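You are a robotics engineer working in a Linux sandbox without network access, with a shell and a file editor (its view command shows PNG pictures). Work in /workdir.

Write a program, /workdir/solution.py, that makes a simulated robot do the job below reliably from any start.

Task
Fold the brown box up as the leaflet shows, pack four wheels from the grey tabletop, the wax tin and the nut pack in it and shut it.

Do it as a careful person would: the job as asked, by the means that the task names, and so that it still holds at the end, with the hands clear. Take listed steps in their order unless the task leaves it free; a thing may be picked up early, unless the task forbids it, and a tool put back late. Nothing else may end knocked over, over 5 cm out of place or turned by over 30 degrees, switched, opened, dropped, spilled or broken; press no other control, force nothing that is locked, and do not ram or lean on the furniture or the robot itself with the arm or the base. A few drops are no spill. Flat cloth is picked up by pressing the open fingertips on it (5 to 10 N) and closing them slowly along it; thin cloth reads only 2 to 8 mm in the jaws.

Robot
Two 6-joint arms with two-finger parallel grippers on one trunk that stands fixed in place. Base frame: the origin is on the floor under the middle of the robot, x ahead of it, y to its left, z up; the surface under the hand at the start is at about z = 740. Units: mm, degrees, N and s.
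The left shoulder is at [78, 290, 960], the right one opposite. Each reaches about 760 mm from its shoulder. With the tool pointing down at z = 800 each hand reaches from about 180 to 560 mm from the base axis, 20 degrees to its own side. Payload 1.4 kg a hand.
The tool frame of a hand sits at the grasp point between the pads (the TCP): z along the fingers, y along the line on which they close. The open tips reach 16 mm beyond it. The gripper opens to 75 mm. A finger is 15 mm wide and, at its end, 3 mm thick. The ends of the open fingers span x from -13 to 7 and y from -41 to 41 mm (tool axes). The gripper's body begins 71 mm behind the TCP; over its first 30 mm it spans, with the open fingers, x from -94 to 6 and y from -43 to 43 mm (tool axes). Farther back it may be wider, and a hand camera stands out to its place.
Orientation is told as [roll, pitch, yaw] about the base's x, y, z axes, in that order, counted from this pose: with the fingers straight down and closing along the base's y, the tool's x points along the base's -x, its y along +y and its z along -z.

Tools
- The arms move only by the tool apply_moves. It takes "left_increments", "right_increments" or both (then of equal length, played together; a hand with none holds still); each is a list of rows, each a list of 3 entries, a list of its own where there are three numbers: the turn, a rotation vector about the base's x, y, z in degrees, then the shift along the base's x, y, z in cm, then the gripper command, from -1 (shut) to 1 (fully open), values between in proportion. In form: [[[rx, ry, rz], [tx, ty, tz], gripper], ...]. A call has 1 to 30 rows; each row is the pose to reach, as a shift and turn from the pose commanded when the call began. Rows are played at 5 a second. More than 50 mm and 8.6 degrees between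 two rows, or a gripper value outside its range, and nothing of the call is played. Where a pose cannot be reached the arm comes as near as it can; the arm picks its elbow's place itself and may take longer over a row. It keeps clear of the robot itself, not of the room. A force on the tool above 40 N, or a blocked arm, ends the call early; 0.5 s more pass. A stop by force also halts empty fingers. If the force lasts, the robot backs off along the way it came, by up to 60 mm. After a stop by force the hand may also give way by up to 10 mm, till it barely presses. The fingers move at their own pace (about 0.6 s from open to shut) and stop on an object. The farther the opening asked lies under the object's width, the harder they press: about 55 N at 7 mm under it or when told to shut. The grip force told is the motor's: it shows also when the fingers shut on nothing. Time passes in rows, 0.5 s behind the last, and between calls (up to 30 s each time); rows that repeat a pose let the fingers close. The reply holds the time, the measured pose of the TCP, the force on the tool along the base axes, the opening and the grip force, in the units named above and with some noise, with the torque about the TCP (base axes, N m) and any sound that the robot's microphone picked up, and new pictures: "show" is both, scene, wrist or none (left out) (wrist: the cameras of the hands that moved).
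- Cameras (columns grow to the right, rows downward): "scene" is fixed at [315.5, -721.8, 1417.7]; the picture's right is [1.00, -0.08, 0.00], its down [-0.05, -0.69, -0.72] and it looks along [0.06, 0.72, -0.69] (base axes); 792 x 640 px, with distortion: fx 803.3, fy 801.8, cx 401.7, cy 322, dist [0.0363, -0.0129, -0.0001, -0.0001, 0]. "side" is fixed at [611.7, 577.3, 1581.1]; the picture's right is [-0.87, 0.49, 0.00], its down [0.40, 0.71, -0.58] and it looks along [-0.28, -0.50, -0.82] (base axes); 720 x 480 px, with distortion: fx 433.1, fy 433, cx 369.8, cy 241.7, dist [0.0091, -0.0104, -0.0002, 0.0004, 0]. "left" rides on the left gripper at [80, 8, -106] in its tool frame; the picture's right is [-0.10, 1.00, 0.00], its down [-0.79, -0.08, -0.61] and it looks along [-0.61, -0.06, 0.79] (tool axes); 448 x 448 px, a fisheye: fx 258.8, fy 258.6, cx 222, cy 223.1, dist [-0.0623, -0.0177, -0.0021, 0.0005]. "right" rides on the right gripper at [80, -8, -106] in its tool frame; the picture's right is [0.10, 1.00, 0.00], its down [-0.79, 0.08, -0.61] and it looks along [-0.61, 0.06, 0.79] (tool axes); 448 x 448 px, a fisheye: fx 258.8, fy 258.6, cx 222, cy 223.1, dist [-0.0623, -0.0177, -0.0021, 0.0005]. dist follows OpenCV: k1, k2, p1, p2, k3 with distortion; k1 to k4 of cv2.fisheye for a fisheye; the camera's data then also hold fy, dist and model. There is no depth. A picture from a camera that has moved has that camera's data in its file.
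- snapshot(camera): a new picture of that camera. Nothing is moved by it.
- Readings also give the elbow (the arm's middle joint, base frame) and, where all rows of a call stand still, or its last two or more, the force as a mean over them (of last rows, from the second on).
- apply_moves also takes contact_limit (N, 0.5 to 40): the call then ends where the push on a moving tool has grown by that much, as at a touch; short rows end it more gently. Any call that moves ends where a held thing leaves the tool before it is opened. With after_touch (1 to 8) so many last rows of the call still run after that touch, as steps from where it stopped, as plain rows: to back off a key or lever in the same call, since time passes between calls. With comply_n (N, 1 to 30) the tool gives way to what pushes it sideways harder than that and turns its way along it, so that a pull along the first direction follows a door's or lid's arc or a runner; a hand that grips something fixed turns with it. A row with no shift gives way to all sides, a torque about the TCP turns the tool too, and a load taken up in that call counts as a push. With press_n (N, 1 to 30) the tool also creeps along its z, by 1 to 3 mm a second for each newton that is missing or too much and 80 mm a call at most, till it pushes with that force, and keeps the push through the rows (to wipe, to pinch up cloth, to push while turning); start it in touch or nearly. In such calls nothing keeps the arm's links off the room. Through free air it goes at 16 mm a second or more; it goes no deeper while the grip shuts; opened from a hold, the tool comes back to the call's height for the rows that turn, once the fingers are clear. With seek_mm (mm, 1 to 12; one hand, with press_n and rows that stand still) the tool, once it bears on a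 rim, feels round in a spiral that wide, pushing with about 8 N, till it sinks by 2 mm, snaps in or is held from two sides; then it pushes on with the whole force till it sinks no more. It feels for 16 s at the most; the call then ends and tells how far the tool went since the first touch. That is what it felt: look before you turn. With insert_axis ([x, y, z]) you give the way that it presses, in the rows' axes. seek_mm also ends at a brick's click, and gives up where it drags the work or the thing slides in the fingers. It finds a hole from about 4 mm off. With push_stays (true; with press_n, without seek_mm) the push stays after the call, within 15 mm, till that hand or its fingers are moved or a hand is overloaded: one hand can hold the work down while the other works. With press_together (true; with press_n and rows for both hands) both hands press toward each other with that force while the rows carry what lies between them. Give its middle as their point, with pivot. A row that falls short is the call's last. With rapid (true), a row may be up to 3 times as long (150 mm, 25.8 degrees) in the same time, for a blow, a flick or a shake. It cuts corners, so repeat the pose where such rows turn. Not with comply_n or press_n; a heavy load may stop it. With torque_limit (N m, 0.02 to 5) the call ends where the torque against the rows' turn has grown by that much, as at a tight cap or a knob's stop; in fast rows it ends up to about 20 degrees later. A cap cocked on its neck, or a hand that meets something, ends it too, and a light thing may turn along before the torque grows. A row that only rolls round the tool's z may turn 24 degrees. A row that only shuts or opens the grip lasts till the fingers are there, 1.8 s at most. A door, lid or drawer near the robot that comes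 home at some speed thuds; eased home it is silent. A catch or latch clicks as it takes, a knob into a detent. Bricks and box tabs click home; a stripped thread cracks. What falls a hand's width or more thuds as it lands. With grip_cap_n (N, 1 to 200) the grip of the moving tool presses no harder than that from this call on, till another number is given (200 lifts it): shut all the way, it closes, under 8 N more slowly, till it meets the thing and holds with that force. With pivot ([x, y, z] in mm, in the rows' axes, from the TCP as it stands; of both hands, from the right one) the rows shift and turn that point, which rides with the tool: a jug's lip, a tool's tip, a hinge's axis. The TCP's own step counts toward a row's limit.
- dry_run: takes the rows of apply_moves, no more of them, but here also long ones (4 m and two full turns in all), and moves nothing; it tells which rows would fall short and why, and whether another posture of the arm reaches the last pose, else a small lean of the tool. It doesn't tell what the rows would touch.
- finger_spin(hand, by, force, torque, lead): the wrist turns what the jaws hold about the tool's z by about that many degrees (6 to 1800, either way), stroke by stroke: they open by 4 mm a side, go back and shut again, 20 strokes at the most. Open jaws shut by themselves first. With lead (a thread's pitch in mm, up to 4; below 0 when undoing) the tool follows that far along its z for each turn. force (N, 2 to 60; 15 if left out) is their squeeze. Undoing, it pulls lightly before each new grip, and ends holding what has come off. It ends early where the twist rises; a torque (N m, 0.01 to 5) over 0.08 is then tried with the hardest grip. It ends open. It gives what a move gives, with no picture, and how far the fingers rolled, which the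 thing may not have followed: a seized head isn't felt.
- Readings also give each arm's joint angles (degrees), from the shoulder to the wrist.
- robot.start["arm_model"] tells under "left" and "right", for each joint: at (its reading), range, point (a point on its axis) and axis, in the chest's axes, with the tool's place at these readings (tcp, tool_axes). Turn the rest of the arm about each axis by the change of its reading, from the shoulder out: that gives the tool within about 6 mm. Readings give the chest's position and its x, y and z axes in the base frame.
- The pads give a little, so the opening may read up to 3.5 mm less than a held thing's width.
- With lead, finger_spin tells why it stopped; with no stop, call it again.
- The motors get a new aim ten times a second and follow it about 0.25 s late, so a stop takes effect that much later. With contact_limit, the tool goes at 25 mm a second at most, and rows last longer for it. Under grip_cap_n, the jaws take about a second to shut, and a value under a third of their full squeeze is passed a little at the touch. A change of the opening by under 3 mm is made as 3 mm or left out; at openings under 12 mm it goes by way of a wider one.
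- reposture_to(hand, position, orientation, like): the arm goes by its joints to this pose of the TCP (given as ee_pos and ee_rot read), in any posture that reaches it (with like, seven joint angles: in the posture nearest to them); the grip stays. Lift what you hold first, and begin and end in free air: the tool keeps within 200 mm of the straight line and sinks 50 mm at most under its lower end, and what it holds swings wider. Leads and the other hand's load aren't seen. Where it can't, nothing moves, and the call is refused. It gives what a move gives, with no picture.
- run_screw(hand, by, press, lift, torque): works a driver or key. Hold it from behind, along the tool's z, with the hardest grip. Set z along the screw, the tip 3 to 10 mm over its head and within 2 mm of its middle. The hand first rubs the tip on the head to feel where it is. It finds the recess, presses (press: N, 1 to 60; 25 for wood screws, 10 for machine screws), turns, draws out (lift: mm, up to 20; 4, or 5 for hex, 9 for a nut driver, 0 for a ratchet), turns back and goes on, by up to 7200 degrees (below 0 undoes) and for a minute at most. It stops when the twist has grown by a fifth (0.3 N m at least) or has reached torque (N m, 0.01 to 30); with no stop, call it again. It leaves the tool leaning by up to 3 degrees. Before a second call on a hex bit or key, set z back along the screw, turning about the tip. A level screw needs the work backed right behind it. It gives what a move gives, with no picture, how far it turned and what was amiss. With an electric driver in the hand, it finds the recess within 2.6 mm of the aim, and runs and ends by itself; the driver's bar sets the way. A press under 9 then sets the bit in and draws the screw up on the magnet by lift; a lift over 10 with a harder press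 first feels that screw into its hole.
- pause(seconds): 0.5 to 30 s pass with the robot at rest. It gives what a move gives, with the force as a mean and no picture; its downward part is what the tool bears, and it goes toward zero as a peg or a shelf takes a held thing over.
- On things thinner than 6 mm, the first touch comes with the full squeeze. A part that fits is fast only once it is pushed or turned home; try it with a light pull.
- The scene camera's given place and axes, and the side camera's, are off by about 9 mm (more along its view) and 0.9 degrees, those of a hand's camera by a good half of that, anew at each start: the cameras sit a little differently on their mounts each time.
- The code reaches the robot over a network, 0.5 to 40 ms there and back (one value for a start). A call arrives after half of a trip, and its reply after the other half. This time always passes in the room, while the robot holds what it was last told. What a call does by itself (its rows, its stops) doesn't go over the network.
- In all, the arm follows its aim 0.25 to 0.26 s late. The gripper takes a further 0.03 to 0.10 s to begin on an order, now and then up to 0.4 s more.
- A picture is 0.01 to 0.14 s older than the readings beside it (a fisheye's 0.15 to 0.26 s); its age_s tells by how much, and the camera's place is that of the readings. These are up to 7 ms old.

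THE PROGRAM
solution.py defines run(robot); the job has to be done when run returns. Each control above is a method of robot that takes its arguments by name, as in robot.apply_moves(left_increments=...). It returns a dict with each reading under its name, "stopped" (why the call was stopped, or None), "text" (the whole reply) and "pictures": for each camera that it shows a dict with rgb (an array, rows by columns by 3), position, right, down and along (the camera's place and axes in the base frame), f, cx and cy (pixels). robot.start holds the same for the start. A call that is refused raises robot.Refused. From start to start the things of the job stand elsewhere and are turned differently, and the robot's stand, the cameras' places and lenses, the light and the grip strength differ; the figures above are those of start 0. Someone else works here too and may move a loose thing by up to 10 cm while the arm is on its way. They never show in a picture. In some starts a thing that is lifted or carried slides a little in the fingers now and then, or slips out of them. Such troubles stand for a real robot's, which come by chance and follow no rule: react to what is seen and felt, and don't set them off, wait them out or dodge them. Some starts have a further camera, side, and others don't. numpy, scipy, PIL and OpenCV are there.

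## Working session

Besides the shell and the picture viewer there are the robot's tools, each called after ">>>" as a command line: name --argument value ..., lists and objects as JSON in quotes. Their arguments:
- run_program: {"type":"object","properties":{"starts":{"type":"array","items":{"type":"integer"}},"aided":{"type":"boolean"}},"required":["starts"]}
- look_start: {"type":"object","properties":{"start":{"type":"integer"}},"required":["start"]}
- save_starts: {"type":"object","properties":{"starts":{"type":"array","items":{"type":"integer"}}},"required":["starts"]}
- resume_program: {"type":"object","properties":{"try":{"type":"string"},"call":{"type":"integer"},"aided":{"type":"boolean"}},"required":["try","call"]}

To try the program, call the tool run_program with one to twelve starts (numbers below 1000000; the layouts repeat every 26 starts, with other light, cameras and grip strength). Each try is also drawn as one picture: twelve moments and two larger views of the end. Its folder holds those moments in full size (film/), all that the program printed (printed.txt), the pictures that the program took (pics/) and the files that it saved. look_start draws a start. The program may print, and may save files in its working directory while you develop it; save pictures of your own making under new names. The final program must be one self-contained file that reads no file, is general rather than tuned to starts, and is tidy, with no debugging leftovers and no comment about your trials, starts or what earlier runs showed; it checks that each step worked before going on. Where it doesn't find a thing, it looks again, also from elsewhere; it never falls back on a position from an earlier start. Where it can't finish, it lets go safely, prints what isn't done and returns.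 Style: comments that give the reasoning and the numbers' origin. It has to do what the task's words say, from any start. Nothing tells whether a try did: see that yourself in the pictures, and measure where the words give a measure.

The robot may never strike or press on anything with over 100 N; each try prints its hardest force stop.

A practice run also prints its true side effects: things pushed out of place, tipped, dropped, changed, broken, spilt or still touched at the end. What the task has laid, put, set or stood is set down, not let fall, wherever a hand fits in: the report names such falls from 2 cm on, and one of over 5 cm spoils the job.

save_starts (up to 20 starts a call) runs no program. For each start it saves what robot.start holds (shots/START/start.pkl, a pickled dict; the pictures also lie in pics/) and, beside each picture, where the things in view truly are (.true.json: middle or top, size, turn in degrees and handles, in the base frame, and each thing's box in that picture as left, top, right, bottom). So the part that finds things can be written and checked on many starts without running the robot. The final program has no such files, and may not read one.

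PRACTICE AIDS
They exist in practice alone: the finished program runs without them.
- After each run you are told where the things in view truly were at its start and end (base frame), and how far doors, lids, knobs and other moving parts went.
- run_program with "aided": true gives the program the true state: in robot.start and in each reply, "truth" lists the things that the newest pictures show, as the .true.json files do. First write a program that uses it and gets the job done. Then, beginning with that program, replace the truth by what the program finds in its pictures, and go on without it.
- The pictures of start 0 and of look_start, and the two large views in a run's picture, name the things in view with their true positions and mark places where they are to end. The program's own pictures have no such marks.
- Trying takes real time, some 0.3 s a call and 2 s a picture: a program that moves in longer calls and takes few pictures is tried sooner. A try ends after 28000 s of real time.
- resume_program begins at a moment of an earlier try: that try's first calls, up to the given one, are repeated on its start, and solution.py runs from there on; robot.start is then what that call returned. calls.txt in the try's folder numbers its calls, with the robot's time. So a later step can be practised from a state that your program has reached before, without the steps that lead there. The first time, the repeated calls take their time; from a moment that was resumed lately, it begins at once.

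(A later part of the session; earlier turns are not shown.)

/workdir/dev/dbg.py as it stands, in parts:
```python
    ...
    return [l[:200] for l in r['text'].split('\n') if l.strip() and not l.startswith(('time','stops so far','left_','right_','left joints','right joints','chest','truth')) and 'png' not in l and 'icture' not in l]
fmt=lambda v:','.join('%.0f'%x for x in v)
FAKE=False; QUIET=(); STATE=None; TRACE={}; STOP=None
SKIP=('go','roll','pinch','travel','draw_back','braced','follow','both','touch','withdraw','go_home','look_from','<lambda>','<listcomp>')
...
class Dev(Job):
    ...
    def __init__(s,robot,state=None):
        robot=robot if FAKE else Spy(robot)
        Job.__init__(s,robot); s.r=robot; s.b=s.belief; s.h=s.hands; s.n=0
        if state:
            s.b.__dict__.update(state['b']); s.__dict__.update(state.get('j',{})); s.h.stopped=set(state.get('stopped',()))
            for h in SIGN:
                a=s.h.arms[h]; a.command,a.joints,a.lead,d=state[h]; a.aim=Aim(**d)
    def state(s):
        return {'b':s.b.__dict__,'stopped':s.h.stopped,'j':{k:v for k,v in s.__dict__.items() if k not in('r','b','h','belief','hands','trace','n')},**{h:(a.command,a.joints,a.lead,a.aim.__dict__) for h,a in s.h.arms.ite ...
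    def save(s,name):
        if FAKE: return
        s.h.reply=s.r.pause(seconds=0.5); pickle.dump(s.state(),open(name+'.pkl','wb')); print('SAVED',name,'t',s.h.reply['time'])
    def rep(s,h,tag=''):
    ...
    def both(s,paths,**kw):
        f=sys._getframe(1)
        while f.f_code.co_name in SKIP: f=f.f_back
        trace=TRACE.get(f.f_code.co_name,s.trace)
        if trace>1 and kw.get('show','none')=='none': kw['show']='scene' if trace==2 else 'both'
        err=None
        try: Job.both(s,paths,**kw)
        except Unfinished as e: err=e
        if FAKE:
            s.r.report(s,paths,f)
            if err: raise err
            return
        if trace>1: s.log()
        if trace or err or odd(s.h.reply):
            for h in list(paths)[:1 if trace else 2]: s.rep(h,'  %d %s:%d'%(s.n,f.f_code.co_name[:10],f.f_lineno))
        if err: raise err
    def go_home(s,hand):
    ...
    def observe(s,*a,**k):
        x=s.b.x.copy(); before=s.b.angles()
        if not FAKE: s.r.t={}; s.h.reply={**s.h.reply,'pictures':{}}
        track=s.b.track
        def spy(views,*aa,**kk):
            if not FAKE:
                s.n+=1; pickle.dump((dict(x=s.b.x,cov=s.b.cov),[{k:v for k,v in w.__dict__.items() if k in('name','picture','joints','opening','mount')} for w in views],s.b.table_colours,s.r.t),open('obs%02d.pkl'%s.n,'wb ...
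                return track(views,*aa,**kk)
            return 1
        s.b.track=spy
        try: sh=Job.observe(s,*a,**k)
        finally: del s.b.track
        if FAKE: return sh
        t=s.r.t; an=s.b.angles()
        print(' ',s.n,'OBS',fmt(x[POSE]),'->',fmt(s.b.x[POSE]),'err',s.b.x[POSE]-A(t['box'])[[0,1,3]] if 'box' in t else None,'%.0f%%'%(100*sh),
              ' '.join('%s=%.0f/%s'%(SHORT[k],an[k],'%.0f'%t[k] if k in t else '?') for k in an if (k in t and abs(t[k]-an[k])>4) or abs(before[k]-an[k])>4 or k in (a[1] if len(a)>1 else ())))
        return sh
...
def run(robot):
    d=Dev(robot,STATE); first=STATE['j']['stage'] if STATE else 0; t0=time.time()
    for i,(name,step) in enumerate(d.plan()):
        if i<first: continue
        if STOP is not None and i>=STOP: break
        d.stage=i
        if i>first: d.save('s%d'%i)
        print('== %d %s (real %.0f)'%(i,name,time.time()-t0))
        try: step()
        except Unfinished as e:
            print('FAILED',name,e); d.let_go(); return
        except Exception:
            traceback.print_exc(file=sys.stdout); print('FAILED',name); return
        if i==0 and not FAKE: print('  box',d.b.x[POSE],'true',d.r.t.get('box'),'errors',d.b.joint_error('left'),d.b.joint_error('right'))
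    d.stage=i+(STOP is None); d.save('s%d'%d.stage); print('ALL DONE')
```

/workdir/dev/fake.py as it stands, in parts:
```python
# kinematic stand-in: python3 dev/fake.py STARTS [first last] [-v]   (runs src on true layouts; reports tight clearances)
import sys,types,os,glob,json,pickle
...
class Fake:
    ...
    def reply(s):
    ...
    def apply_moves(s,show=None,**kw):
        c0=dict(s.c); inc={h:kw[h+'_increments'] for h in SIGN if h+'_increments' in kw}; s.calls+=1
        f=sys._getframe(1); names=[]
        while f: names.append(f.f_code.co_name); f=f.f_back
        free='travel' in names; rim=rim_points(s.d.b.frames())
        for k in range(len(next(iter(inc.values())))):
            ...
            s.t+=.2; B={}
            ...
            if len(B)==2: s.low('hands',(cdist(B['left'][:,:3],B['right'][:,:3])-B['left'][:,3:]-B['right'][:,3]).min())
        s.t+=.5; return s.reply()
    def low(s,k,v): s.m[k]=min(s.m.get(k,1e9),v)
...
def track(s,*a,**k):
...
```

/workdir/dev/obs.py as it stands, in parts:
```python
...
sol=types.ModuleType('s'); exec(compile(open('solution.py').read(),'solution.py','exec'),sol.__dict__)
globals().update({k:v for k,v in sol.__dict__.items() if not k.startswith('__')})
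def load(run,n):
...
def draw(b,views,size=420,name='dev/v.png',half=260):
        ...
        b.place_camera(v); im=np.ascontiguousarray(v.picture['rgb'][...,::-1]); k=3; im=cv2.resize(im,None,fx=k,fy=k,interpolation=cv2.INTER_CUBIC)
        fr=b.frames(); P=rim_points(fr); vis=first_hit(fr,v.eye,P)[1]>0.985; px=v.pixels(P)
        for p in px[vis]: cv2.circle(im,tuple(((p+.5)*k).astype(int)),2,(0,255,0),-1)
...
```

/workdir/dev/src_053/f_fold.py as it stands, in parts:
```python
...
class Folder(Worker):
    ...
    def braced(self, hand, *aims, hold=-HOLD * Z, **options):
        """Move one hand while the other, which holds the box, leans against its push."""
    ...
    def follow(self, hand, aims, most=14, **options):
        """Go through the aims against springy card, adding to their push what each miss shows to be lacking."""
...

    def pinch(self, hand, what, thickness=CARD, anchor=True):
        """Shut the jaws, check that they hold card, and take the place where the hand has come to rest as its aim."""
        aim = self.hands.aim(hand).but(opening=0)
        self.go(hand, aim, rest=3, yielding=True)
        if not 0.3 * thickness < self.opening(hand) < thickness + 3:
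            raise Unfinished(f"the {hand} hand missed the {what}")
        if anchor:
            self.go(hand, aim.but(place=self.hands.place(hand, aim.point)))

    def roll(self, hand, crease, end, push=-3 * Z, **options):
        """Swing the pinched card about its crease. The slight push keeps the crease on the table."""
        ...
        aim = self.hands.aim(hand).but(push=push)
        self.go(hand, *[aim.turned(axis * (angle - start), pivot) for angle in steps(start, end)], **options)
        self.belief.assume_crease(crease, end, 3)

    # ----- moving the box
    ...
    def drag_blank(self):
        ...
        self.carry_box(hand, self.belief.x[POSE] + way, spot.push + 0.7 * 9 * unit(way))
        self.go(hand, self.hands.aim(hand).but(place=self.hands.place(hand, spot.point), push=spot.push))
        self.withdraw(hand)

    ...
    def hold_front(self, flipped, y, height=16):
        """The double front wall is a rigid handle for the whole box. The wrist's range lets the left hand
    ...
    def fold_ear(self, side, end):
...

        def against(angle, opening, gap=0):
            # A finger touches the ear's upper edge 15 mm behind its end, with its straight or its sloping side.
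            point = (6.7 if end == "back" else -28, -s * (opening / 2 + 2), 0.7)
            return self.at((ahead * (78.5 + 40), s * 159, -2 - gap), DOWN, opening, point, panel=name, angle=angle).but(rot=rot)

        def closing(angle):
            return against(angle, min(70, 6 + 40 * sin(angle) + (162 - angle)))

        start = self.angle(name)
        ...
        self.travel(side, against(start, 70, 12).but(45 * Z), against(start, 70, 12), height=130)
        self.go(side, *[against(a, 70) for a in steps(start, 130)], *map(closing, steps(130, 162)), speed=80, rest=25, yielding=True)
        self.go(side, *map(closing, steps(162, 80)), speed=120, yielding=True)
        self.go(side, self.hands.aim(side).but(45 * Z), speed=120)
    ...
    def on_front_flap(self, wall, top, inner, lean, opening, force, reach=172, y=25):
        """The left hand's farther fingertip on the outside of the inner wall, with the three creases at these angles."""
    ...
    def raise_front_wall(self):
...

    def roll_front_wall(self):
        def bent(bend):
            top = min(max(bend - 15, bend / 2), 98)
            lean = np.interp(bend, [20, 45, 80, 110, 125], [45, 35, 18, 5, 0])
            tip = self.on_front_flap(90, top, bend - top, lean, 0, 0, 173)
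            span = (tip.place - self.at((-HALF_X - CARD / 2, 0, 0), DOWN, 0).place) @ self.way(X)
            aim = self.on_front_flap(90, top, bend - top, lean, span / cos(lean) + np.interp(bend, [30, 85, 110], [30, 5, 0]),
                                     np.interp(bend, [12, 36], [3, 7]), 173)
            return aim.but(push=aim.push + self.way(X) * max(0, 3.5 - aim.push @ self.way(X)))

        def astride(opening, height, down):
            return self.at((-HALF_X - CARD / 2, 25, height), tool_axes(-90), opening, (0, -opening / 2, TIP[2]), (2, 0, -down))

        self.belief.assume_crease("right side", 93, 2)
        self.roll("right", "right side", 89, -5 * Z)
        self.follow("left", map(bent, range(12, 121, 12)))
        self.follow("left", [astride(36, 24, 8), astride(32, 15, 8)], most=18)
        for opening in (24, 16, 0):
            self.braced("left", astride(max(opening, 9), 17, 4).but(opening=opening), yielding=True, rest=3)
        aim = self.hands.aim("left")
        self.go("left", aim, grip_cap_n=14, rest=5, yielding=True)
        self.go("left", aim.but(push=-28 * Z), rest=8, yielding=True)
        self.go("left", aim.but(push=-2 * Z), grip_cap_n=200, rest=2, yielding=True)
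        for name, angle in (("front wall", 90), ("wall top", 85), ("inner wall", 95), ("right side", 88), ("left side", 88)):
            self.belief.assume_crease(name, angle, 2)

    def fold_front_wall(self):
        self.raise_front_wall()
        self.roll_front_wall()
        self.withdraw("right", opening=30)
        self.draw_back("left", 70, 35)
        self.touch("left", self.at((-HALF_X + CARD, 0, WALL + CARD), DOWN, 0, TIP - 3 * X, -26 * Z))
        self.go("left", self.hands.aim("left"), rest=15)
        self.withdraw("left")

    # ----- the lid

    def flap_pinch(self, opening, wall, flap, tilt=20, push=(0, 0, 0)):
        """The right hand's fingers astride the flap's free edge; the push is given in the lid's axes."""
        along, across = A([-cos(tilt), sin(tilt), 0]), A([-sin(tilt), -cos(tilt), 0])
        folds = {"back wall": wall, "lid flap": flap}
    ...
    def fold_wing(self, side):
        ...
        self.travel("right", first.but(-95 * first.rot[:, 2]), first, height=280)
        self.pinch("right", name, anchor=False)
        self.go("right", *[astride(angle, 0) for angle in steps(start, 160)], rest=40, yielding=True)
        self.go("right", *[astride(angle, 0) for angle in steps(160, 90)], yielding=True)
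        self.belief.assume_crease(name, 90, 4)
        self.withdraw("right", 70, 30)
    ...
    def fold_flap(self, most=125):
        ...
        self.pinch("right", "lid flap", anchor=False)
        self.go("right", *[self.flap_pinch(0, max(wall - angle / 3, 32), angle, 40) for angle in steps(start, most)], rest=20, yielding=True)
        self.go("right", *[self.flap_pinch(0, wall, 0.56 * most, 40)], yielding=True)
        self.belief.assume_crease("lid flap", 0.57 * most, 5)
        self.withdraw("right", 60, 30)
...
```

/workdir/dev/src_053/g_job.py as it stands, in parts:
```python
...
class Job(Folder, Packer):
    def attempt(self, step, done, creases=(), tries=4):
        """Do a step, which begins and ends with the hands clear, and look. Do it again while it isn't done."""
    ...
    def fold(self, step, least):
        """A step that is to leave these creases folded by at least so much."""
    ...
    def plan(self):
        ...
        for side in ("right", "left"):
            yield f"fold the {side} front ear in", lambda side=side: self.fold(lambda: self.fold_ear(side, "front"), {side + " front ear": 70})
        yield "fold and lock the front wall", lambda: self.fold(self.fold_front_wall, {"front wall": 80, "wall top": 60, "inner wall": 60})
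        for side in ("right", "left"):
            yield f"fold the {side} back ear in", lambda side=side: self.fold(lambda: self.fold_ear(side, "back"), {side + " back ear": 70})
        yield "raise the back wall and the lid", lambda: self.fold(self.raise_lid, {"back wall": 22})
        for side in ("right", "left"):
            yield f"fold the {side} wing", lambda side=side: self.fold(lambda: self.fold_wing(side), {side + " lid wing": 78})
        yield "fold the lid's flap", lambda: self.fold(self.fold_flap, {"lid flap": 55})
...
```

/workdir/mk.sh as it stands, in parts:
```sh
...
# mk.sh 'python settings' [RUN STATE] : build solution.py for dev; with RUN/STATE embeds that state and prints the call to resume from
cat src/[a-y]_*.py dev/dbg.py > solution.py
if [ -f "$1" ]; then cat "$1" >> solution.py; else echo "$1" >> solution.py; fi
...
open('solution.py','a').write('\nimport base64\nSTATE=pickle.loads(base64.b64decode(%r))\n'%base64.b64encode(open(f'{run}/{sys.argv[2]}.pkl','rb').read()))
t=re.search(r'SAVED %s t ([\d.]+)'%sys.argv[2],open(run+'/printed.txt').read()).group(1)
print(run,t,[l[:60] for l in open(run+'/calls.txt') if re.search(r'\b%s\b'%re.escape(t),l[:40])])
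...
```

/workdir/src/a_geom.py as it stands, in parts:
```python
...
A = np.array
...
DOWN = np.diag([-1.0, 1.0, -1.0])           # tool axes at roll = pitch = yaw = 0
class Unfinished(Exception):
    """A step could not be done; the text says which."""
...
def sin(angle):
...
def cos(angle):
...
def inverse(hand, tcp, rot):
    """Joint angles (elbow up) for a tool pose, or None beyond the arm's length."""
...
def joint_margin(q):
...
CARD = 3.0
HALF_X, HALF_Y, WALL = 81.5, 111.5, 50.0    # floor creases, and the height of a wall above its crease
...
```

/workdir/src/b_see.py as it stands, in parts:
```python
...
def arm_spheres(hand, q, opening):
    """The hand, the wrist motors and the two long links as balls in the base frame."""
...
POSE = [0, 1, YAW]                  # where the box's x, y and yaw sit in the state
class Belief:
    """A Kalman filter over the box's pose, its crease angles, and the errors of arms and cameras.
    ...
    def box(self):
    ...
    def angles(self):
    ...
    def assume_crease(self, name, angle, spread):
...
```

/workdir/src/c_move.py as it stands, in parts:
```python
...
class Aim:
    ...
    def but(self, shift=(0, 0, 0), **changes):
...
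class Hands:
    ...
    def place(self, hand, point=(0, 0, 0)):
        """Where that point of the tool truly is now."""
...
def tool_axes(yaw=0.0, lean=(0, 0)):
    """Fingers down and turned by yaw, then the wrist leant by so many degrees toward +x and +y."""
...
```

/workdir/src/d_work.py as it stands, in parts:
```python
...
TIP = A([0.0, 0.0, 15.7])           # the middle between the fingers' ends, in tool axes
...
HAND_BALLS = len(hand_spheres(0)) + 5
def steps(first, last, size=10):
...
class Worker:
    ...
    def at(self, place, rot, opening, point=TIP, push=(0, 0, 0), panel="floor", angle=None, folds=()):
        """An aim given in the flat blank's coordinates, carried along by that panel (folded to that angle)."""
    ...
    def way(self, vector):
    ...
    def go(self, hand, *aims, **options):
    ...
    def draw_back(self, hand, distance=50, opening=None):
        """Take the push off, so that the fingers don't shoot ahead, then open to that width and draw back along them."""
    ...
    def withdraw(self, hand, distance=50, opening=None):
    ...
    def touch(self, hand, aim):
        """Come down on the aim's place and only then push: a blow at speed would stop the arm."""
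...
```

```bash
cd /workdir && sed -i 's/\[1\]>0.985/[1]>-4/' dev/obs.py && python3 - <<'E'
def sub(f,a,b):
    s=open(f).read(); assert s.count(a)==1,(f,a,s.count(a)); open(f,'w').write(s.replace(a,b))
f='src/f_fold.py'
sub(f,'''    def pinch(self, hand, what, thickness=CARD, anchor=True):
        """Shut the jaws, check that they hold card, and take the place where the hand has come to rest as its aim."""
        aim = self.hands.aim(hand).but(opening=0)
        self.go(hand, aim, rest=3, yielding=True)
        if not 0.3 * thickness < self.opening(hand) < thickness + 3:
            raise Unfinished(f"the {hand} hand missed the {what}")
        if anchor:
            self.go(hand, aim.but(place=self.hands.place(hand, aim.point)))
''','''    def check_hold(self, hand, what, thickness=CARD):
        if not 0.3 * thickness < self.opening(hand) < thickness + 3:
            raise Unfinished(f"the {hand} hand does not hold the {what}")

    def relax(self, hand, push=0 * Z, **options):
        """Take the place where the hand has come to rest as its aim, so that it no longer strains the box."""
        aim = self.hands.aim(hand)
        self.go(hand, aim.but(place=self.hands.place(hand, aim.point), push=push), **options)

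    def pinch(self, hand, what, thickness=CARD, relax=True):
        self.go(hand, self.hands.aim(hand).but(opening=0), rest=3, yielding=True)
        self.check_hold(hand, what, thickness)
        if relax:
            self.relax(hand)
''')
sub(f,'''for angle in steps(start, end)], **options)
''','''for angle in steps(start, end)], **options)
        self.check_hold(hand, crease)
''')
sub(f,'''        self.go(hand, self.hands.aim(hand).but(place=self.hands.place(hand, spot.point), push=spot.push))
''','''        self.relax(hand, spot.push)
''')
s=open(f).read().replace("anchor=False","relax=False"); open(f,'w').write(s)
sub(f,'''        def against(angle, opening, gap=0):
            # A finger touches the ear's upper edge 15 mm behind its end, with its straight or its sloping side.
            point = (6.7 if end == "back" else -28, -s * (opening / 2 + 2), 0.7)
            return self.at((ahead * (78.5 + 40), s * 159, -2 - gap), DOWN, opening, point, panel=name, angle=angle).but(rot=rot)

        def closing(angle):
            return against(angle, min(70, 6 + 40 * sin(angle) + (162 - angle)))
''','''        def against(angle, opening, gap=0, force=0):
            # A finger touches the ear's upper edge 15 mm behind its end, with its straight or its sloping side.
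            # Nearer the crease than 40 mm, it would fold the softened wall instead.
            point = (6.7 if end == "back" else -28, -s * (opening / 2 + 2), 0.7)
            reach = np.interp(angle, [90, 140], [40, 44 if end == "back" else 50])
            aim = self.at((ahead * (78.5 + reach), s * 159, -2 - gap), DOWN, opening, point, panel=name, angle=angle)
            return aim.but(rot=rot, push=self.way(-ahead * force * sin(angle) * X))

        def closing(angle, force=0):
            return against(angle, min(70, 6 + 42 * sin(angle) + (162 - angle)), 0, force)
''')
sub(f,'''        self.go(side, *[against(a, 70) for a in steps(start, 130)], *map(closing, steps(130, 162)), speed=80, rest=25, yielding=True)
''','''        self.go(side, *[closing(angle, 1.5) for angle in steps(start, 162)], speed=80, rest=25, yielding=True)
''')
s=open(f).read()
a=s.index('    def roll_front_wall('); b=s.index('    # ----- the lid')
s=s[:a]+'''    def roll_front_wall(self):
        """The farther fingertip curls the wall top and the inner wall over, while the nearer one comes to lie outside."""
        def bent(bend):
            top, reach = min(max(bend - 15, bend / 2), 98), np.interp(bend, [24, 60], [167, 173])
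            lean = np.interp(bend, [20, 45, 80, 110, 125], [45, 35, 18, 5, 0])
            force = np.interp(bend, [0, 45, 80, 120], [0, 330, 330, 300]) / (reach - 135)      # the creases' moment (N mm) over the lever
            tip = self.on_front_flap(90, top, bend - top, lean, 0, 0, reach)
            span = (tip.place - self.at((-HALF_X - CARD / 2, 0, 0), DOWN, 0).place) @ self.way(X)
            aim = self.on_front_flap(90, top, bend - top, lean, span / cos(lean) + np.interp(bend, [30, 85, 110], [30, 5, 0]), force, reach)
            return aim.but(push=aim.push + self.way(X) * max(0, 3.5 - aim.push @ self.way(X)))

        def astride(opening, height, down):
            return self.at((-HALF_X - CARD / 2, 25, height), tool_axes(-90), opening, (0, -opening / 2, TIP[2]), (2, 0, -down))

        self.belief.assume_crease("right side", 93, 2)
        self.roll("right", "right side", 89, -5 * Z)
        self.follow("left", map(bent, range(24, 121, 12)))
        self.follow("left", [astride(36, 24, 8), astride(32, 19, 4)], most=18)
        for opening in (24, 16, 0):
            self.braced("left", astride(max(opening, 9), 19, 2).but(opening=opening), yielding=True, rest=3)
        self.check_hold("left", "front wall", 10)
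        for name, angle in (("front wall", 90), ("wall top", 80), ("inner wall", 100), ("right side", 88), ("left side", 88)):
            self.belief.assume_crease(name, angle, 2)
        self.relax("left", -2 * Z)
        self.withdraw("right", opening=30)

    def lock_front_wall(self):
        """The left jaws hold the tabs over their slots, lightly enough to let the inner wall slide down.
        The right hand presses on the wall's top; the tabs click home at about 20 N."""
        self.observe(["right"])
        top = self.at((-HALF_X + CARD, -88, WALL + CARD), tool_axes(0, (0, -30)), 0, TIP - 3 * X)
        for force in (26, 30, 32):
            self.go("left", self.hands.aim("left"), grip_cap_n=7, rest=4, yielding=True)
            self.touch("right", top.but(push=-force * Z))
            self.go("right", self.hands.aim("right"), rest=8, yielding=True)
            self.draw_back("right", 30)
            self.go("left", self.hands.aim("left"), grip_cap_n=200, rest=4, yielding=True)
            if self.hands.clicks:
                break
        self.go_home("right")
        self.withdraw("left", 70, 35 if self.hands.clicks else 75)      # an inner wall that springs back needs room

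    def fold_front_wall(self):
        if self.angle("inner wall") < 80:
            self.raise_front_wall()
            self.roll_front_wall()
        else:
            self.hold_front(False, 25)
        self.lock_front_wall()

'''+s[b:]
s=s.replace('''for angle in steps(start, 160)], rest=40, yielding=True)
''','''for angle in steps(start, 160)], rest=40, yielding=True)
        self.check_hold("right", name)
''').replace('''for angle in steps(start, most)], rest=20, yielding=True)
''','''for angle in steps(start, most)], rest=20, yielding=True)
        self.check_hold("right", "lid flap")
''')
open(f,'w').write(s)
f='src/g_job.py'
sub(f,'''{side + " front ear": 70}''','''{side + " front ear": 80}''')
sub(f,'''{side + " back ear": 70}''','''{side + " back ear": 80}''')
sub(f,'''lambda: self.fold(self.fold_front_wall, {"front wall": 80, "wall top": 60, "inner wall": 60})''','''lambda: self.attempt(self.fold_front_wall, lambda: self.hands.clicks, tries=2)''')
sub(f,'''{side + " lid wing": 78}''','''{side + " lid wing": 75}''')
# dev: trace into a file
f='dev/dbg.py'
sub(f,"fmt=lambda v:","""_print=print
def print(*a,loud=False,**k):
    line=' '.join(map(str,a))
    if FAKE or loud or line.startswith(('SAVED','FAILED','ALL DONE','trying','while')): _print(line[:230])
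    if not FAKE: open('trace.txt','a').write(line+'\\n')
fmt=lambda v:""")
sub(f,"'%.0f%%'%(100*sh),","'%.0f%%'%(100*SHARE[0]),")
sub(f,"FAKE=False;","""SHARE=[0]; _fit=Belief.fit
def _spyfit(s,v): SHARE[0]=_fit(s,v); return SHARE[0]
Belief.fit=_spyfit
FAKE=False;""")
sub(f,"""        try: sh=Job.observe(s,*a,**k)
        finally: del s.b.track
        if FAKE: return sh
""","""        err=None
        try: Job.observe(s,*a,**k)
        except Unfinished as e: err=e
        finally: del s.b.track
        if FAKE: return
""")
sub(f,"""        return sh
    def pick""","""        if err: raise err
    def pick""")
sub(f,"s.h.stopped=set(state.get('stopped',()))","s.h.stopped=set(state.get('stopped',())); s.h.clicks=state.get('clicks',0)")
sub(f,"'stopped':s.h.stopped,","'stopped':s.h.stopped,'clicks':s.h.clicks,")
sub(f,"print('SAVED',name,'t',s.h.reply['time'])","open('saved.txt','a').write('SAVED %s t %s\\n'%(name,s.h.reply['time']))")
sub(f,"traceback.print_exc(file=sys.stdout);","print(traceback.format_exc()[-220:],loud=True); print(traceback.format_exc());")
sub(f,"print('ALL DONE')","print('ALL DONE',d.h.reply['time'])")
sub('mk.sh',"open(run+'/printed.txt').read()","open((glob.glob(run+'/saved.txt')+[run+'/printed.txt'])[0]).read()")
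sub('dev/fake.py',"        s.t+=.5; return s.reply()","        s.t+=.5; return {**s.reply(),'heard':'click' if 'lock_front_wall' in names else ''}")
E
./mk.sh 'Dev.trace=1' && python3 dev/fake.py '[0]' 2>&1 | cut -c1-150 | head -80
```

```text
start 0 [312.0, -48.0, 0.0]
 == 0 find the flat box t=0 calls=0
 == 1 make room for folding t=30 calls=11
   wheel 390,189 0,340,20 -> 450,240 -9
   wheel 309,181 0,330,20 -> 310,380 33
   wax tin 334,-263 0,10,20 -> 335,-410 -22
   nut pack 447,-338 0,34,20 -> 435,-410 74
 == 2 slide the flat box into place t=119 calls=59
 == 3 fold the right side up t=145 calls=70
    press:1245 ['left'] {'table': 2}
    lift_back_ear:1388 ['right'] {'box': 3}
 == 4 fold the left side up t=234 calls=109
 == 5 fold the right front ear in t=292 calls=133
 == 6 fold the left front ear in t=331 calls=148
 == 7 fold and lock the front wall t=370 calls=163
    lock_front_wall:1534 ['right'] {'body': -18}
    lock_front_wall:1535 ['right'] {'body': -18}
    lock_front_wall:1536 ['right'] {'body': -12}
 == 8 fold the right back ear in t=472 calls=213
 == 9 fold the left back ear in t=542 calls=240
 == 10 raise the back wall and the lid t=580 calls=255
    relax:1274 ['left'] {'body': 9}
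    raise_lid:1567 ['right'] {'joint': 3}
    bear_down:1348 ['left'] {'body': -4}
    raise_lid:1577 ['left'] {'body': 2}
 == 11 fold the right wing t=670 calls=291
    look_at:1004 ['right'] {'hands': 17}
    bear_down:1348 ['left'] {'table': 0}
    fold_wing:1599 ['left'] {'joint': 4}
 == 12 fold the left wing t=741 calls=316
    fold_wing:1592 ['right'] {'joint': 3}
 == 13 fold the lid's flap t=808 calls=340
    bear_down:1348 ['left'] {'body': 8}
 == 14 turn the box for packing t=868 calls=363
 == 15 pack the wheels, the wax tin and the nut pack t=895 calls=375
   wheel 450,240 0,350,20 -> 360,-88 -40
   wheel 378,307 0,0,20 -> 308,-44 -40
   wheel 310,380 0,30,20 -> 435,1 -40
   wheel 267,294 0,300,20 -> 383,45 -40
   wax tin 335,-410 0,340,20 -> 349,-3 50
   nut pack 435,-410 0,-16,20 -> 398,-43 50
 == 16 turn the box for shutting t=1035 calls=443
    hold_front:1331 ['left'] {'things': 5}
    carry_box:1305 ['left'] {'things': -3}
    move_box:1619 ['left'] {'joint': 4}
 == 17 shut the lid t=1064 calls=455
    shut_lid:1629 ['left'] {'table': 3}
    shut_lid:1632 ['right'] {'joint': 3, 'box': 2}
    shut_lid:1635 ['left'] {'things': 7}
    shut_lid:1638 ['left'] {'table': -5}
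    shut_lid:1639 ['left'] {'easel': 0}
    shut_lid:1640 ['left'] {'easel': -3}
 t=1117 calls=480
```

```bash
cd /workdir && cat > dev/t11.py <<'E'
exec(open('dev/obs.py').read())
class W(Folder):
    def __init__(s): s.belief=Belief()
w=W(); w.belief.x[POSE]=[433,-65,-50]
for n,a in (("front wall",90),("wall top",80),("inner wall",100),("right side",88),("left side",88),("left front ear",90),("right front ear",90)): w.belief.assume_crease(n,a,1)
L=w.at((-HALF_X+CARD,25,12),tool_axes(-90),9); LB=arm_spheres('left',inverse('left',L.tcp,L.rot),9)
out=[]
for y in (-70,-80,-90,-100):
  for yaw in range(-30,200,15):
    for lx in (-20,-10,0,10,20,30):
      for ly in (0,-10,-20,-30,-40):
        a=w.at((-HALF_X+CARD,y,WALL+CARD),tool_axes(yaw,(lx,ly)),0,TIP-3*X); m=[]
        for up in (0,70):
            b=a.but(up*Z); q=inverse('right',b.tcp,b.rot)
            if q is None: m=None; break
            B=arm_spheres('right',q,0); h=B[:HAND_BALLS]
            m.append((joint_margin(q),(np.maximum(h[:,0]-163,h[:,2]-850)-h[:,3]).min(),(cdist(B[:,:3],LB[:,:3])-B[:,3:]-LB[:,3]).min(),q[2]))
        if m:
            m=A(m).min(0)
            if m[0]>12 and m[1]>22 and m[2]>22: out.append((round(np.hypot(lx,ly)),y,yaw,lx,ly,*m.round().tolist()))
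for o in sorted(out)[:40]: print(o)
E
python3 dev/t11.py
```

```text
(no output)
```

```bash
cd /workdir && sed -i 's/if m\[0\]>12 and m\[1\]>22 and m\[2\]>22: out.append((round(np.hypot(lx,ly))/if m[0]>6: out.append((-round(min(m[1],m[2]))/; s/(-70,-80,-90,-100)/(-80,-95,-105)/' dev/t11.py && python3 dev/t11.py | head -24
```

```text
(no output)
```

```bash
cd /workdir && sed -i 's/if m\[0\]>6:/if True:/' dev/t11.py && python3 dev/t11.py | head -12; grep -n "^        if m" -A3 dev/t11.py
```

```text
18:        if m:
19-            m=A(m).min(0)
20-            if True: out.append((-round(min(m[1],m[2])),y,yaw,lx,ly,*m.round().tolist()))
21-for o in sorted(out)[:40]: print(o)
```

```bash
cd /workdir && rm -f trace.txt && sed -i "s/if not k.startswith('__')})/if not k.startswith('__') and k!='print'})/" dev/obs.py dev/fake.py && sed -i 's/if True:/if m[0]>8:/' dev/t11.py && python3 dev/t11.py | head -30
```

```text
(-35, -105, -15, 10, -40, 15.0, 49.0, 35.0, 155.0)
(-35, -105, -15, 20, -40, 18.0, 58.0, 35.0, 153.0)
(-35, -105, 0, 10, -40, 17.0, 35.0, 35.0, 152.0)
(-34, -105, -30, 30, -40, 10.0, 60.0, 34.0, 153.0)
(-34, -105, -15, 0, -40, 13.0, 37.0, 34.0, 156.0)
(-34, -105, -15, 10, -30, 21.0, 60.0, 34.0, 144.0)
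(-34, -105, -15, 20, -30, 25.0, 60.0, 34.0, 143.0)
(-34, -105, -15, 30, -40, 23.0, 60.0, 34.0, 150.0)
(-34, -105, -15, 30, -30, 29.0, 60.0, 34.0, 140.0)
(-34, -105, 0, 0, -30, 25.0, 35.0, 34.0, 143.0)
(-34, -105, 0, 10, -30, 27.0, 49.0, 34.0, 142.0)
(-34, -105, 0, 20, -40, 20.0, 44.0, 34.0, 150.0)
(-34, -105, 150, 20, -40, 19.0, 43.0, 34.0, 149.0)
(-34, -105, 150, 30, -40, 20.0, 54.0, 34.0, 149.0)
(-34, -105, 165, 30, -40, 17.0, 40.0, 34.0, 152.0)
(-33, -105, -30, 20, -30, 10.0, 60.0, 33.0, 145.0)
(-33, -105, -30, 30, -30, 14.0, 60.0, 33.0, 143.0)
(-33, -105, -15, 0, -30, 17.0, 47.0, 33.0, 145.0)
(-33, -105, 0, 20, -30, 29.0, 58.0, 33.0, 140.0)
(-33, -105, 0, 30, -40, 25.0, 48.0, 33.0, 148.0)
(-33, -105, 0, 30, -30, 33.0, 60.0, 33.0, 138.0)
(-33, -105, 15, 10, -30, 29.0, 36.0, 33.0, 139.0)
(-33, -105, 150, 10, -40, 19.0, 34.0, 33.0, 149.0)
(-33, -105, 180, 30, -30, 25.0, 41.0, 33.0, 143.0)
(-32, -105, -15, 10, -20, 22.0, 60.0, 32.0, 134.0)
(-32, -105, 15, 20, -30, 32.0, 45.0, 32.0, 138.0)
(-32, -105, 15, 30, -40, 26.0, 32.0, 32.0, 146.0)
(-32, -105, 15, 30, -30, 35.0, 49.0, 32.0, 135.0)
(-32, -105, 165, 10, -30, 27.0, 32.0, 32.0, 140.0)
(-32, -105, 195, 30, -30, 14.0, 35.0, 32.0, 145.0)
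```

```bash
cd /workdir && sed -i 's/top = self.at((-HALF_X + CARD, -88, WALL + CARD), tool_axes(0, (0, -30)), 0, TIP - 3 \* X)/top = self.at((-HALF_X + CARD, -96, WALL + CARD), tool_axes(-10, (6, -26)), 0, TIP - 3 * X)/' src/f_fold.py && ./mk.sh 'Dev.trace=1' && python3 dev/fake.py '[0]' 8 2>&1 | cut -c1-150 | head -20; cat > dev/t12.py <<'E'
exec(open('dev/obs.py').read())
import time
for run,n,ks in (('053_start5',7,['right front ear']),('053_start22',7,['left front ear']),('053_start23',6,['right front ear']),('053_start22',21,['lid flap']),('053_start7',17,['right lid wing']),('053_start7',24,['back wall','lid']),('053_start4',24,['back wall','lid']),('053_start4',15,['back wall']),('053_start4',2,['right side']),('053_start4',4,['right side','right back ear']),('053_start4',5,['left side']),('053_start12',11,[]),('053_start23',11,[])):
    b,views,t=load(run,n); t0=time.time(); a0=b.angles(); ok=b.track(views,ks)
    print(run,n,ok,round(SHARE[0],2),[(k,round(a0[k]),round(b.angles()[k]),t.get(k)) for k in ks],b.x[POSE]-A(t['box'])[[0,1,3]],round(time.time()-t0,1))
E
python3 dev/t12.py
```

```text
start 0 [312.0, -48.0, 0.0]
   wheel 390,189 0,340,20 -> 450,240 -9
   wheel 309,181 0,330,20 -> 310,380 33
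   wax tin 334,-263 0,10,20 -> 335,-410 -22
   nut pack 447,-338 0,34,20 -> 435,-410 74
    press:1245 ['left'] {'table': 2}
    lift_back_ear:1388 ['right'] {'box': 3}
    lock_front_wall:1534 ['right'] {'body': -5}
    lock_front_wall:1535 ['right'] {'body': -5}
    lock_front_wall:1536 ['right'] {'body': 9}
 t=543 calls=240
053_start5 7 True 1.0 [('right front ear', 86, 71, 72.1)] [4.2 6.9 0.7] 1.4
053_start22 7 True 1.0 [('left front ear', 86, 73, 74.7)] [-13.7   1.    0.6] 1.3
053_start23 6 True 0.99 [('right front ear', 86, 78, 76.9)] [-9.4  3.3  0.5] 1.4
053_start22 21 True 0.98 [('lid flap', 71, 69, 69.7)] [-13.4  -1.7   0.1] 1.3
053_start7 17 True 1.0 [('right lid wing', 90, 90, 90.9)] [-0.5 -0.5 -0.4] 1.4
053_start7 24 True 0.99 [('back wall', 88, 87, 87.5), ('lid', 92, 99, 94.3)] [ 0.3  0.4 -0.3] 2.0
053_start4 24 True 1.0 [('back wall', 88, 88, 87.4), ('lid', 92, 90, 92.9)] [-3.8 -3.1 -1.2] 2.0
053_start4 15 True 1.0 [('back wall', 35, 38, 36.4)] [-4.3 -2.7 -0.6] 1.4
053_start4 2 True 1.0 [('right side', 45, 42, 42.7)] [-5.2 -1.7 -0.6] 1.0
053_start4 4 True 1.0 [('right side', 82, 81, 83.2), ('right back ear', 6, -1, -2.6)] [-5.3 -1.9 -0.3] 2.1
053_start4 5 True 1.0 [('left side', 82, 80, 82.1)] [-5.6 -2.4 -0.8] 1.6
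053_start12 11 False 0.18 [] [-46.1   4.3 -86.6] 0.5
053_start23 11 False 0.03 [] [  24.8 -224.8 -110.1] 0.5
```

```bash
cd /workdir && sed -i 's/if m\[0\]>8: out.append((-round(min(m\[1\],m\[2\]))/if m[0]>10 and m[1]>25 and m[2]>12: out.append((round(np.hypot(lx,ly))/; s/(-80,-95,-105)/(-90,-100)/; s/for ly in (0,-10,-20,-30,-40)/for ly in (0,-5,-10,-15,-20)/' dev/t11.py && python3 dev/t11.py | head -24
```

```text
(18, -100, -15, 10, -15, 22.0, 60.0, 18.0, 127.0)
(20, -100, -15, 0, -20, 17.0, 53.0, 22.0, 133.0)
(20, -100, 0, 0, -20, 32.0, 45.0, 13.0, 130.0)
(20, -90, -15, 0, -20, 17.0, 57.0, 13.0, 131.0)
(22, -100, -15, -10, -20, 13.0, 38.0, 13.0, 133.0)
(22, -100, -15, 10, -20, 22.0, 60.0, 28.0, 133.0)
(22, -100, 0, 10, -20, 37.0, 58.0, 23.0, 130.0)
(22, -100, 15, 10, -20, 41.0, 50.0, 17.0, 127.0)
(22, -100, 195, 10, -20, 20.0, 31.0, 14.0, 133.0)
(22, -90, -15, 10, -20, 21.0, 60.0, 19.0, 130.0)
(22, -90, 0, 10, -20, 36.0, 58.0, 13.0, 128.0)
(25, -100, -15, 20, -15, 27.0, 60.0, 19.0, 126.0)
(25, -100, 0, 20, -15, 42.0, 60.0, 17.0, 123.0)
(28, -100, -30, 20, -20, 11.0, 60.0, 14.0, 134.0)
(28, -100, -15, 20, -20, 26.0, 60.0, 25.0, 131.0)
(28, -100, 0, 20, -20, 41.0, 60.0, 24.0, 128.0)
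(28, -100, 15, 20, -20, 43.0, 59.0, 17.0, 126.0)
(28, -100, 195, 20, -20, 16.0, 41.0, 16.0, 133.0)
(28, -90, -15, 20, -20, 26.0, 60.0, 17.0, 129.0)
(28, -90, 0, 20, -20, 40.0, 60.0, 16.0, 126.0)
(32, -100, -15, 30, -10, 33.0, 60.0, 13.0, 118.0)
(34, -100, -15, 30, -15, 32.0, 60.0, 19.0, 124.0)
(34, -100, 0, 30, -15, 47.0, 60.0, 16.0, 121.0)
(34, -90, -15, 30, -15, 31.0, 60.0, 12.0, 121.0)
```

```bash
cd /workdir && sed -i 's/tool_axes(-90),9)/tool_axes(-90,(0,24)),9)/; s/m\[2\]>12/m[2]>24/; s/(-90,-100)/(-75,-90)/' dev/t11.py && echo "print(joint_margin(inverse('left',L.tcp,L.rot)),inverse('left',L.tcp,L.rot), w.tightness('left',L))" >> dev/t11.py && python3 dev/t11.py | (head -14; tail -1)
```

```text
(5, -90, -15, 0, -5, 17.0, 60.0, 29.0, 113.0)
(5, -90, 0, 0, -5, 32.0, 60.0, 25.0, 110.0)
(10, -90, -15, 0, -10, 17.0, 60.0, 38.0, 119.0)
(10, -90, 0, 0, -10, 32.0, 55.0, 34.0, 116.0)
(10, -90, 15, 0, -10, 45.0, 47.0, 25.0, 114.0)
(10, -90, 195, 0, -10, 24.0, 40.0, 29.0, 118.0)
(11, -90, -15, -10, -5, 11.0, 60.0, 28.0, 113.0)
(11, -90, -15, 10, -5, 22.0, 60.0, 26.0, 113.0)
(14, -90, -15, -10, -10, 12.0, 60.0, 37.0, 119.0)
(14, -90, -15, 10, -10, 22.0, 60.0, 35.0, 119.0)
(14, -90, 0, -10, -10, 27.0, 42.0, 34.0, 116.0)
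(14, -90, 0, 10, -10, 37.0, 60.0, 32.0, 116.0)
(14, -90, 15, -10, -10, 42.0, 30.0, 24.0, 113.0)
(14, -90, 15, 10, -10, 45.0, 60.0, 24.0, 113.0)
```

```bash
cd /workdir && python3 - <<'E'
def sub(f,a,b):
    s=open(f).read(); assert s.count(a)==1,(f,a,s.count(a)); open(f,'w').write(s.replace(a,b))
f='src/f_fold.py'
sub(f,'''        def astride(opening, height, down):
            return self.at((-HALF_X - CARD / 2, 25, height), tool_axes(-90), opening,''','''        def astride(opening, height, down, lean=0):
            return self.at((-HALF_X - CARD / 2, 25, height), tool_axes(-90, (0, lean)), opening,''')
sub(f,'''        for opening in (24, 16, 0):
            self.braced("left", astride(max(opening, 9), 19, 2).but(opening=opening), yielding=True, rest=3)
''','''        for opening, lean in ((24, 12), (16, 24), (0, 24)):     # the lean makes room for the right hand
            self.braced("left", astride(max(opening, 9), 20, 2, lean).but(opening=opening), yielding=True, rest=3)
''')
sub(f,"(-HALF_X + CARD, -96, WALL + CARD), tool_axes(-10, (6, -26))","(-HALF_X + CARD, -90, WALL + CARD), tool_axes(0, (0, -10))")
E
./mk.sh 'Dev.trace=1' && python3 dev/fake.py '[0]' 7 2>&1 | cut -c1-150 | tail -5
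```

```text
   wax tin 334,-263 0,10,20 -> 335,-410 -22
   nut pack 447,-338 0,34,20 -> 435,-410 74
    press:1245 ['left'] {'table': 2}
    lift_back_ear:1388 ['right'] {'box': 3}
 t=471 calls=213
```

>>> run_program --starts '[23,12,5,22,1,3,6,8,10,11,14,15]' --aided true

```text
start 23: the program crashed; ended at 1202 s after 550 calls; force stops 0; side effects: none; picture: runs/055_start23/film.png
truly, at the start (base frame, mm): brown box middle [374.0, 26.0, 741.0], turned -122.0 degrees; wheel middle [519.0, 330.0, 754.0], turned -25.0 degrees; brown box inside top [375.0, 25.0, 743.0], turned -122.0 degrees; wheel middle [426.0, 321.0, 754.0], turned -97.0 degrees; wheel middle [491.0, 233.0, 754.0], turned -74.0 degrees; wheel middle [410.0, 240.0, 754.0], turned -90.0 degrees; wax tin middle [595.0, -299.0, 753.0], turned -30.0 degrees; nut pack middle [446.0, -372.0, 751.0], turned 153.0 degrees; brown box right back ear middle [391.0, -145.0, 741.0], turned to 0.0 degrees (shut 90.0, open 0.0); brown box right lid wing middle [484.0, -193.0, 741.0], turned to 0.0 degrees (shut 90.0, open 0.0); brown box right side middle [301.0, -89.0, 741.0], turned to 0.0 degrees (shut 90.0, open 0.0); brown box left front ear middle [356.0, 198.0, 741.0], turned to -0.0 degrees (shut 90.0, open 0.0)
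truly, at the end (base frame, mm): brown box middle [381.0, -23.0, 741.0], turned -130.0 degrees; wheel middle [370.0, -89.0, 757.0], turned -76.0 degrees; brown box inside top [383.0, -25.0, 743.0], turned -130.0 degrees; wheel middle [320.0, -44.0, 757.0], turned -89.0 degrees; wheel middle [445.0, -1.0, 757.0], turned -167.0 degrees; wheel middle [394.0, 43.0, 757.0], turned -120.0 degrees; wax tin middle [358.0, -9.0, 756.0], turned 15.0 degrees; nut pack middle [408.0, -50.0, 754.0], turned -40.0 degrees; brown box right lid wing middle [447.0, -219.0, 830.0], turned to 90.9 degrees (shut 90.0, open 0.0); brown box wall top middle [321.0, 27.0, 791.0], turned to 76.3 degrees (shut 90.0, open 0.0); brown box front wall middle [319.0, 29.0, 766.0], turned to 89.6 degrees (shut 90.0, open 0.0); brown box inner wall middle [324.0, 25.0, 768.0], turned to 102.7 degrees (shut 90.0, open 0.0); brown box left side middle [454.0, 62.0, 766.0], turned to 88.7 degrees (shut 90.0, open 0.0); brown box right back ear middle [385.0, -137.0, 767.0], turned to 93.4 degrees (shut 90.0, open 0.0); brown box right side middle [309.0, -109.0, 766.0], turned to 88.7 degrees (shut 90.0, open 0.0); brown box lid flap middle [567.0, -180.0, 876.0], turned to 69.7 degrees (shut 90.0, open 0.0)
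truly, parts that move: brown box right back ear turns from 90 (shut) to 0 (open) degrees: 0 at the start, -10.8 to 161.2 on the way, 93.4 at the end; brown box right lid wing turns from 90 (shut) to 0 (open) degrees: 0 at the start, 0 to 155.9 on the way, 90.9 at the end; brown box right side turns from 90 (shut) to 0 (open) degrees: 0 at the start, 0 to 140.3 on the way, 88.7 at the end; brown box left front ear turns from 90 (shut) to 0 (open) degrees: -0 at the start, -5.5 to 158.2 on the way, 89.6 at the end; brown box front wall turns from 90 (shut) to 0 (open) degrees: -0 at the start, -0 to 91.4 on the way, 89.6 at the end; brown box wall top turns from 90 (shut) to 0 (open) degrees: -0 at the start, -0 to 89.2 on the way, 76.3 at the end; brown box inner wall turns from 90 (shut) to 0 (open) degrees: -0 at the start, -0 to 111 on the way, 102.7 at the end; brown box left side turns from 90 (shut) to 0 (open) degrees: 0 at the start, 0 to 138.2 on the way, 88.7 at the end
trying again, since the right hand does not hold the left lid wing
trying again, since the wheel is not between the jaws
Traceback (most recent call last):
  File "solution.py", line 1813, in run
    if i>first: d.save('s%d'%i)
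                ~~~~~~^^^^^^^^^
  File "solution.py", line 1751, in save
    s.h.reply=s.r.pause(seconds=0.5); pickle.dump(s.state(),open(name+'.pkl','wb')); open('saved.txt','a').write('SAVED %s t %s\n'%(name,s.h.reply['time']))
                                      ~~~~~~~~~~~^^^^^^^^^^^^^^^^^^^^^^^^^^^^^^^^^^
_pickle.PicklingError: Can't pickle <class '<run_path>.Aim'>: import of module '<run_path>' failed

start 12: the program ran to its end; ended at 1282 s after 603 calls; force stops 0; side effects: none; picture: runs/055_start12/film.png
truly, at the start (base frame, mm): brown box middle [305.0, -173.0, 741.0], turned -94.0 degrees; wheel middle [253.0, 171.0, 754.0], turned -43.0 degrees; brown box inside top [307.0, -173.0, 743.0], turned -94.0 degrees; wheel middle [440.0, 60.0, 754.0], turned -57.0 degrees; wheel middle [399.0, 193.0, 754.0], turned -60.0 degrees; wheel middle [306.0, 40.0, 754.0], turned -100.0 degrees; wax tin middle [379.0, -391.0, 753.0], turned -101.0 degrees; nut pack middle [486.0, -402.0, 751.0], turned -73.0 degrees; brown box right side middle [295.0, -309.0, 741.0], turned to 0.0 degrees (shut 90.0, open 0.0); brown box left side middle [315.0, -38.0, 741.0], turned to 0.0 degrees (shut 90.0, open 0.0); brown box right back ear middle [400.0, -317.0, 741.0], turned to 0.0 degrees (shut 90.0, open 0.0); brown box left front ear middle [208.0, -30.0, 741.0], turned to -0.0 degrees (shut 90.0, open 0.0); brown box back wall middle [411.0, -181.0, 741.0], turned to -0.0 degrees (shut 90.0, open 0.0); brown box right front ear middle [188.0, -301.0, 741.0], turned to -0.0 degrees (shut 90.0, open 0.0); brown box left back ear middle [420.0, -46.0, 741.0], turned to 0.0 degrees (shut 90.0, open 0.0); brown box front wall middle [199.0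, -165.0, 741.0], turned to -0.0 degrees (shut 90.0, open 0.0)
truly, at the end (base frame, mm): wheel middle [296.0, 358.0, 754.0], turned -6.0 degrees; brown box right side middle [327.0, 22.0, 766.0], turned to 89.8 degrees (shut 90.0, open 0.0); brown box right lid wing middle [330.0, 16.0, 770.0], turned to 90.9 degrees (shut 90.0, open 0.0); brown box wall top middle [461.0, 44.0, 791.0], turned to 83.3 degrees (shut 90.0, open 0.0); brown box front wall middle [463.0, 47.0, 766.0], turned to 89.4 degrees (shut 90.0, open 0.0); brown box inner wall middle [460.0, 41.0, 767.0], turned to 95.8 degrees (shut 90.0, open 0.0); brown box lid flap middle [458.0, 37.0, 768.0], turned to 86.7 degrees (shut 90.0, open 0.0); brown box lid middle [424.0, -33.0, 789.0], turned to 93.1 degrees (shut 90.0, open 0.0); brown box back wall middle [392.0, -101.0, 766.0], turned to 87.7 degrees (shut 90.0, open 0.0); leaflet middle [646.0, 297.0, 873.0], turned -85.0 degrees; brown box left lid wing middle [522.0, -76.0, 770.0], turned to 89.7 degrees (shut 90.0, open 0.0); brown box left side middle [528.0, -75.0, 766.0], turned to 89.7 degrees (shut 90.0, open 0.0)
truly, parts that move: brown box right side turns from 90 (shut) to 0 (open) degrees: 0 at the start, 0 to 141.3 on the way, 89.8 at the end; brown box left side turns from 90 (shut) to 0 (open) degrees: 0 at the start, 0 to 138.7 on the way, 89.7 at the end; brown box right back ear turns from 90 (shut) to 0 (open) degrees: 0 at the start, -13.4 to 163.3 on the way, 91.7 at the end; brown box left front ear turns from 90 (shut) to 0 (open) degrees: -0 at the start, -6.3 to 157.7 on the way, 89.6 at the end; brown box back wall turns from 90 (shut) to 0 (open) degrees: -0 at the start, -1.6 to 90.7 on the way, 87.7 at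 the end; brown box right front ear turns from 90 (shut) to 0 (open) degrees: -0 at the start, -11.1 to 157.4 on the way, 89.6 at the end; brown box left back ear turns from 90 (shut) to 0 (open) degrees: 0 at the start, -6.5 to 160.8 on the way, 91.7 at the end; brown box front wall turns from 90 (shut) to 0 (open) degrees: -0 at the start, -0 to 91.5 on the way, 89.4 at the end
ALL DONE 1282.4

start 5: the program ran to its end; ended at 668 s after 328 calls; force stops 1, the hardest at 40 N; side effects: none; picture: runs/055_start5/film.png
truly, at the start (base frame, mm): brown box middle [439.0, 23.0, 741.0], turned -98.0 degrees; wheel middle [470.0, 291.0, 754.0], turned -54.0 degrees; brown box inside top [440.0, 23.0, 743.0], turned -98.0 degrees; wheel middle [518.0, 416.0, 754.0], turned -27.0 degrees; wheel middle [345.0, 385.0, 754.0], turned -78.0 degrees; wheel middle [353.0, 274.0, 754.0], turned -63.0 degrees; wax tin middle [409.0, -253.0, 753.0], turned 144.0 degrees; nut pack middle [629.0, -227.0, 751.0], turned -140.0 degrees; brown box left front ear middle [351.0, 172.0, 741.0], turned to -0.0 degrees (shut 90.0, open 0.0); brown box left side middle [457.0, 158.0, 741.0], turned to 0.0 degrees (shut 90.0, open 0.0); brown box inner wall middle [279.0, 45.0, 741.0], turned to -0.0 degrees (shut 90.0, open 0.0); brown box wall top middle [306.0, 41.0, 741.0], turned to -0.0 degrees (shut 90.0, open 0.0); brown box front wall middle [333.0, 37.0, 741.0], turned to -0.0 degrees (shut 90.0, open 0.0); brown box right front ear middle [314.0, -97.0, 741.0], turned to -0.0 degrees (shut 90.0, open 0.0); brown box right side middle [420.0, -112.0, 741.0], turned to 0.0 degrees (shut 90.0, open 0.0); brown box left back ear middle [562.0, 143.0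, 741.0], turned to 0.0 degrees (shut 90.0, open 0.0)
truly, at the end (base frame, mm): brown box middle [436.0, -80.0, 741.0], turned -143.0 degrees; wheel middle [411.0, 328.0, 754.0], turned -96.0 degrees; brown box inside top [437.0, -82.0, 743.0], turned -143.0 degrees; wheel middle [353.0, 274.0, 754.0], turned -63.0 degrees; wheel middle [345.0, 385.0, 754.0], turned -78.0 degrees; wax tin middle [406.0, -419.0, 753.0], turned 117.0 degrees; nut pack middle [341.0, -496.0, 751.0], turned -123.0 degrees; wheel middle [470.0, 291.0, 754.0], turned -54.0 degrees; brown box right back ear middle [410.0, -233.0, 766.0], turned to -2.3 degrees (shut 90.0, open 0.0); brown box right lid wing middle [464.0, -324.0, 742.0], turned to 1.1 degrees (shut 90.0, open 0.0); brown box wall top middle [388.0, -18.0, 792.0], turned to 71.9 degrees (shut 90.0, open 0.0); brown box left front ear middle [454.0, 32.0, 767.0], turned to 89.6 degrees (shut 90.0, open 0.0); brown box front wall middle [386.0, -16.0, 766.0], turned to 89.7 degrees (shut 90.0, open 0.0); brown box right side middle [347.0, -149.0, 766.0], turned to 88.5 degrees (shut 90.0, open 0.0); brown box inner wall middle [390.0, -21.0, 769.0], turned to 106.9 degrees (shut 90.0, open 0.0); brown box right front ear middle [322.0, -69.0, 767.0], turned to 89.6 degrees (shut 90.0, open 0.0)
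truly, parts that move: brown box left front ear turns from 90 (shut) to 0 (open) degrees: -0 at the start, -6.2 to 156.5 on the way, 89.6 at the end; brown box left side turns from 90 (shut) to 0 (open) degrees: 0 at the start, 0 to 138.6 on the way, 88.5 at the end; brown box inner wall turns from 90 (shut) to 0 (open) degrees: -0 at the start, -0 to 111.7 on the way, 106.9 at the end; brown box wall top turns from 90 (shut) to 0 (open) degrees: -0 at the start, -0 to 85.3 on the way, 71.9 at the end; brown box front wall turns from 90 (shut) to 0 (open) degrees: -0 at the start, -0 to 91.6 on the way, 89.7 at the end; brown box right front ear turns from 90 (shut) to 0 (open) degrees: -0 at the start, -10.6 to 156.8 on the way, 89.6 at the end; brown box right side turns from 90 (shut) to 0 (open) degrees: 0 at the start, 0 to 141.1 on the way, 88.5 at the end; brown box left back ear turns from 90 (shut) to 0 (open) degrees: 0 at the start, -6.3 to 1.3 on the way, -0.9 at the end
trying again, since a move was stopped: stopped in row 5 (right hand): the force on the tool passed its limit at 40 N (the readings are from after the stop); the commanded pose is now the measured one
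trying again, since a move was stopped: right hand out of reach, approached as far as the arm can: row 22 (row 22: the arm would meet the other arm; short by 12.0 mm and 2.0 degrees)
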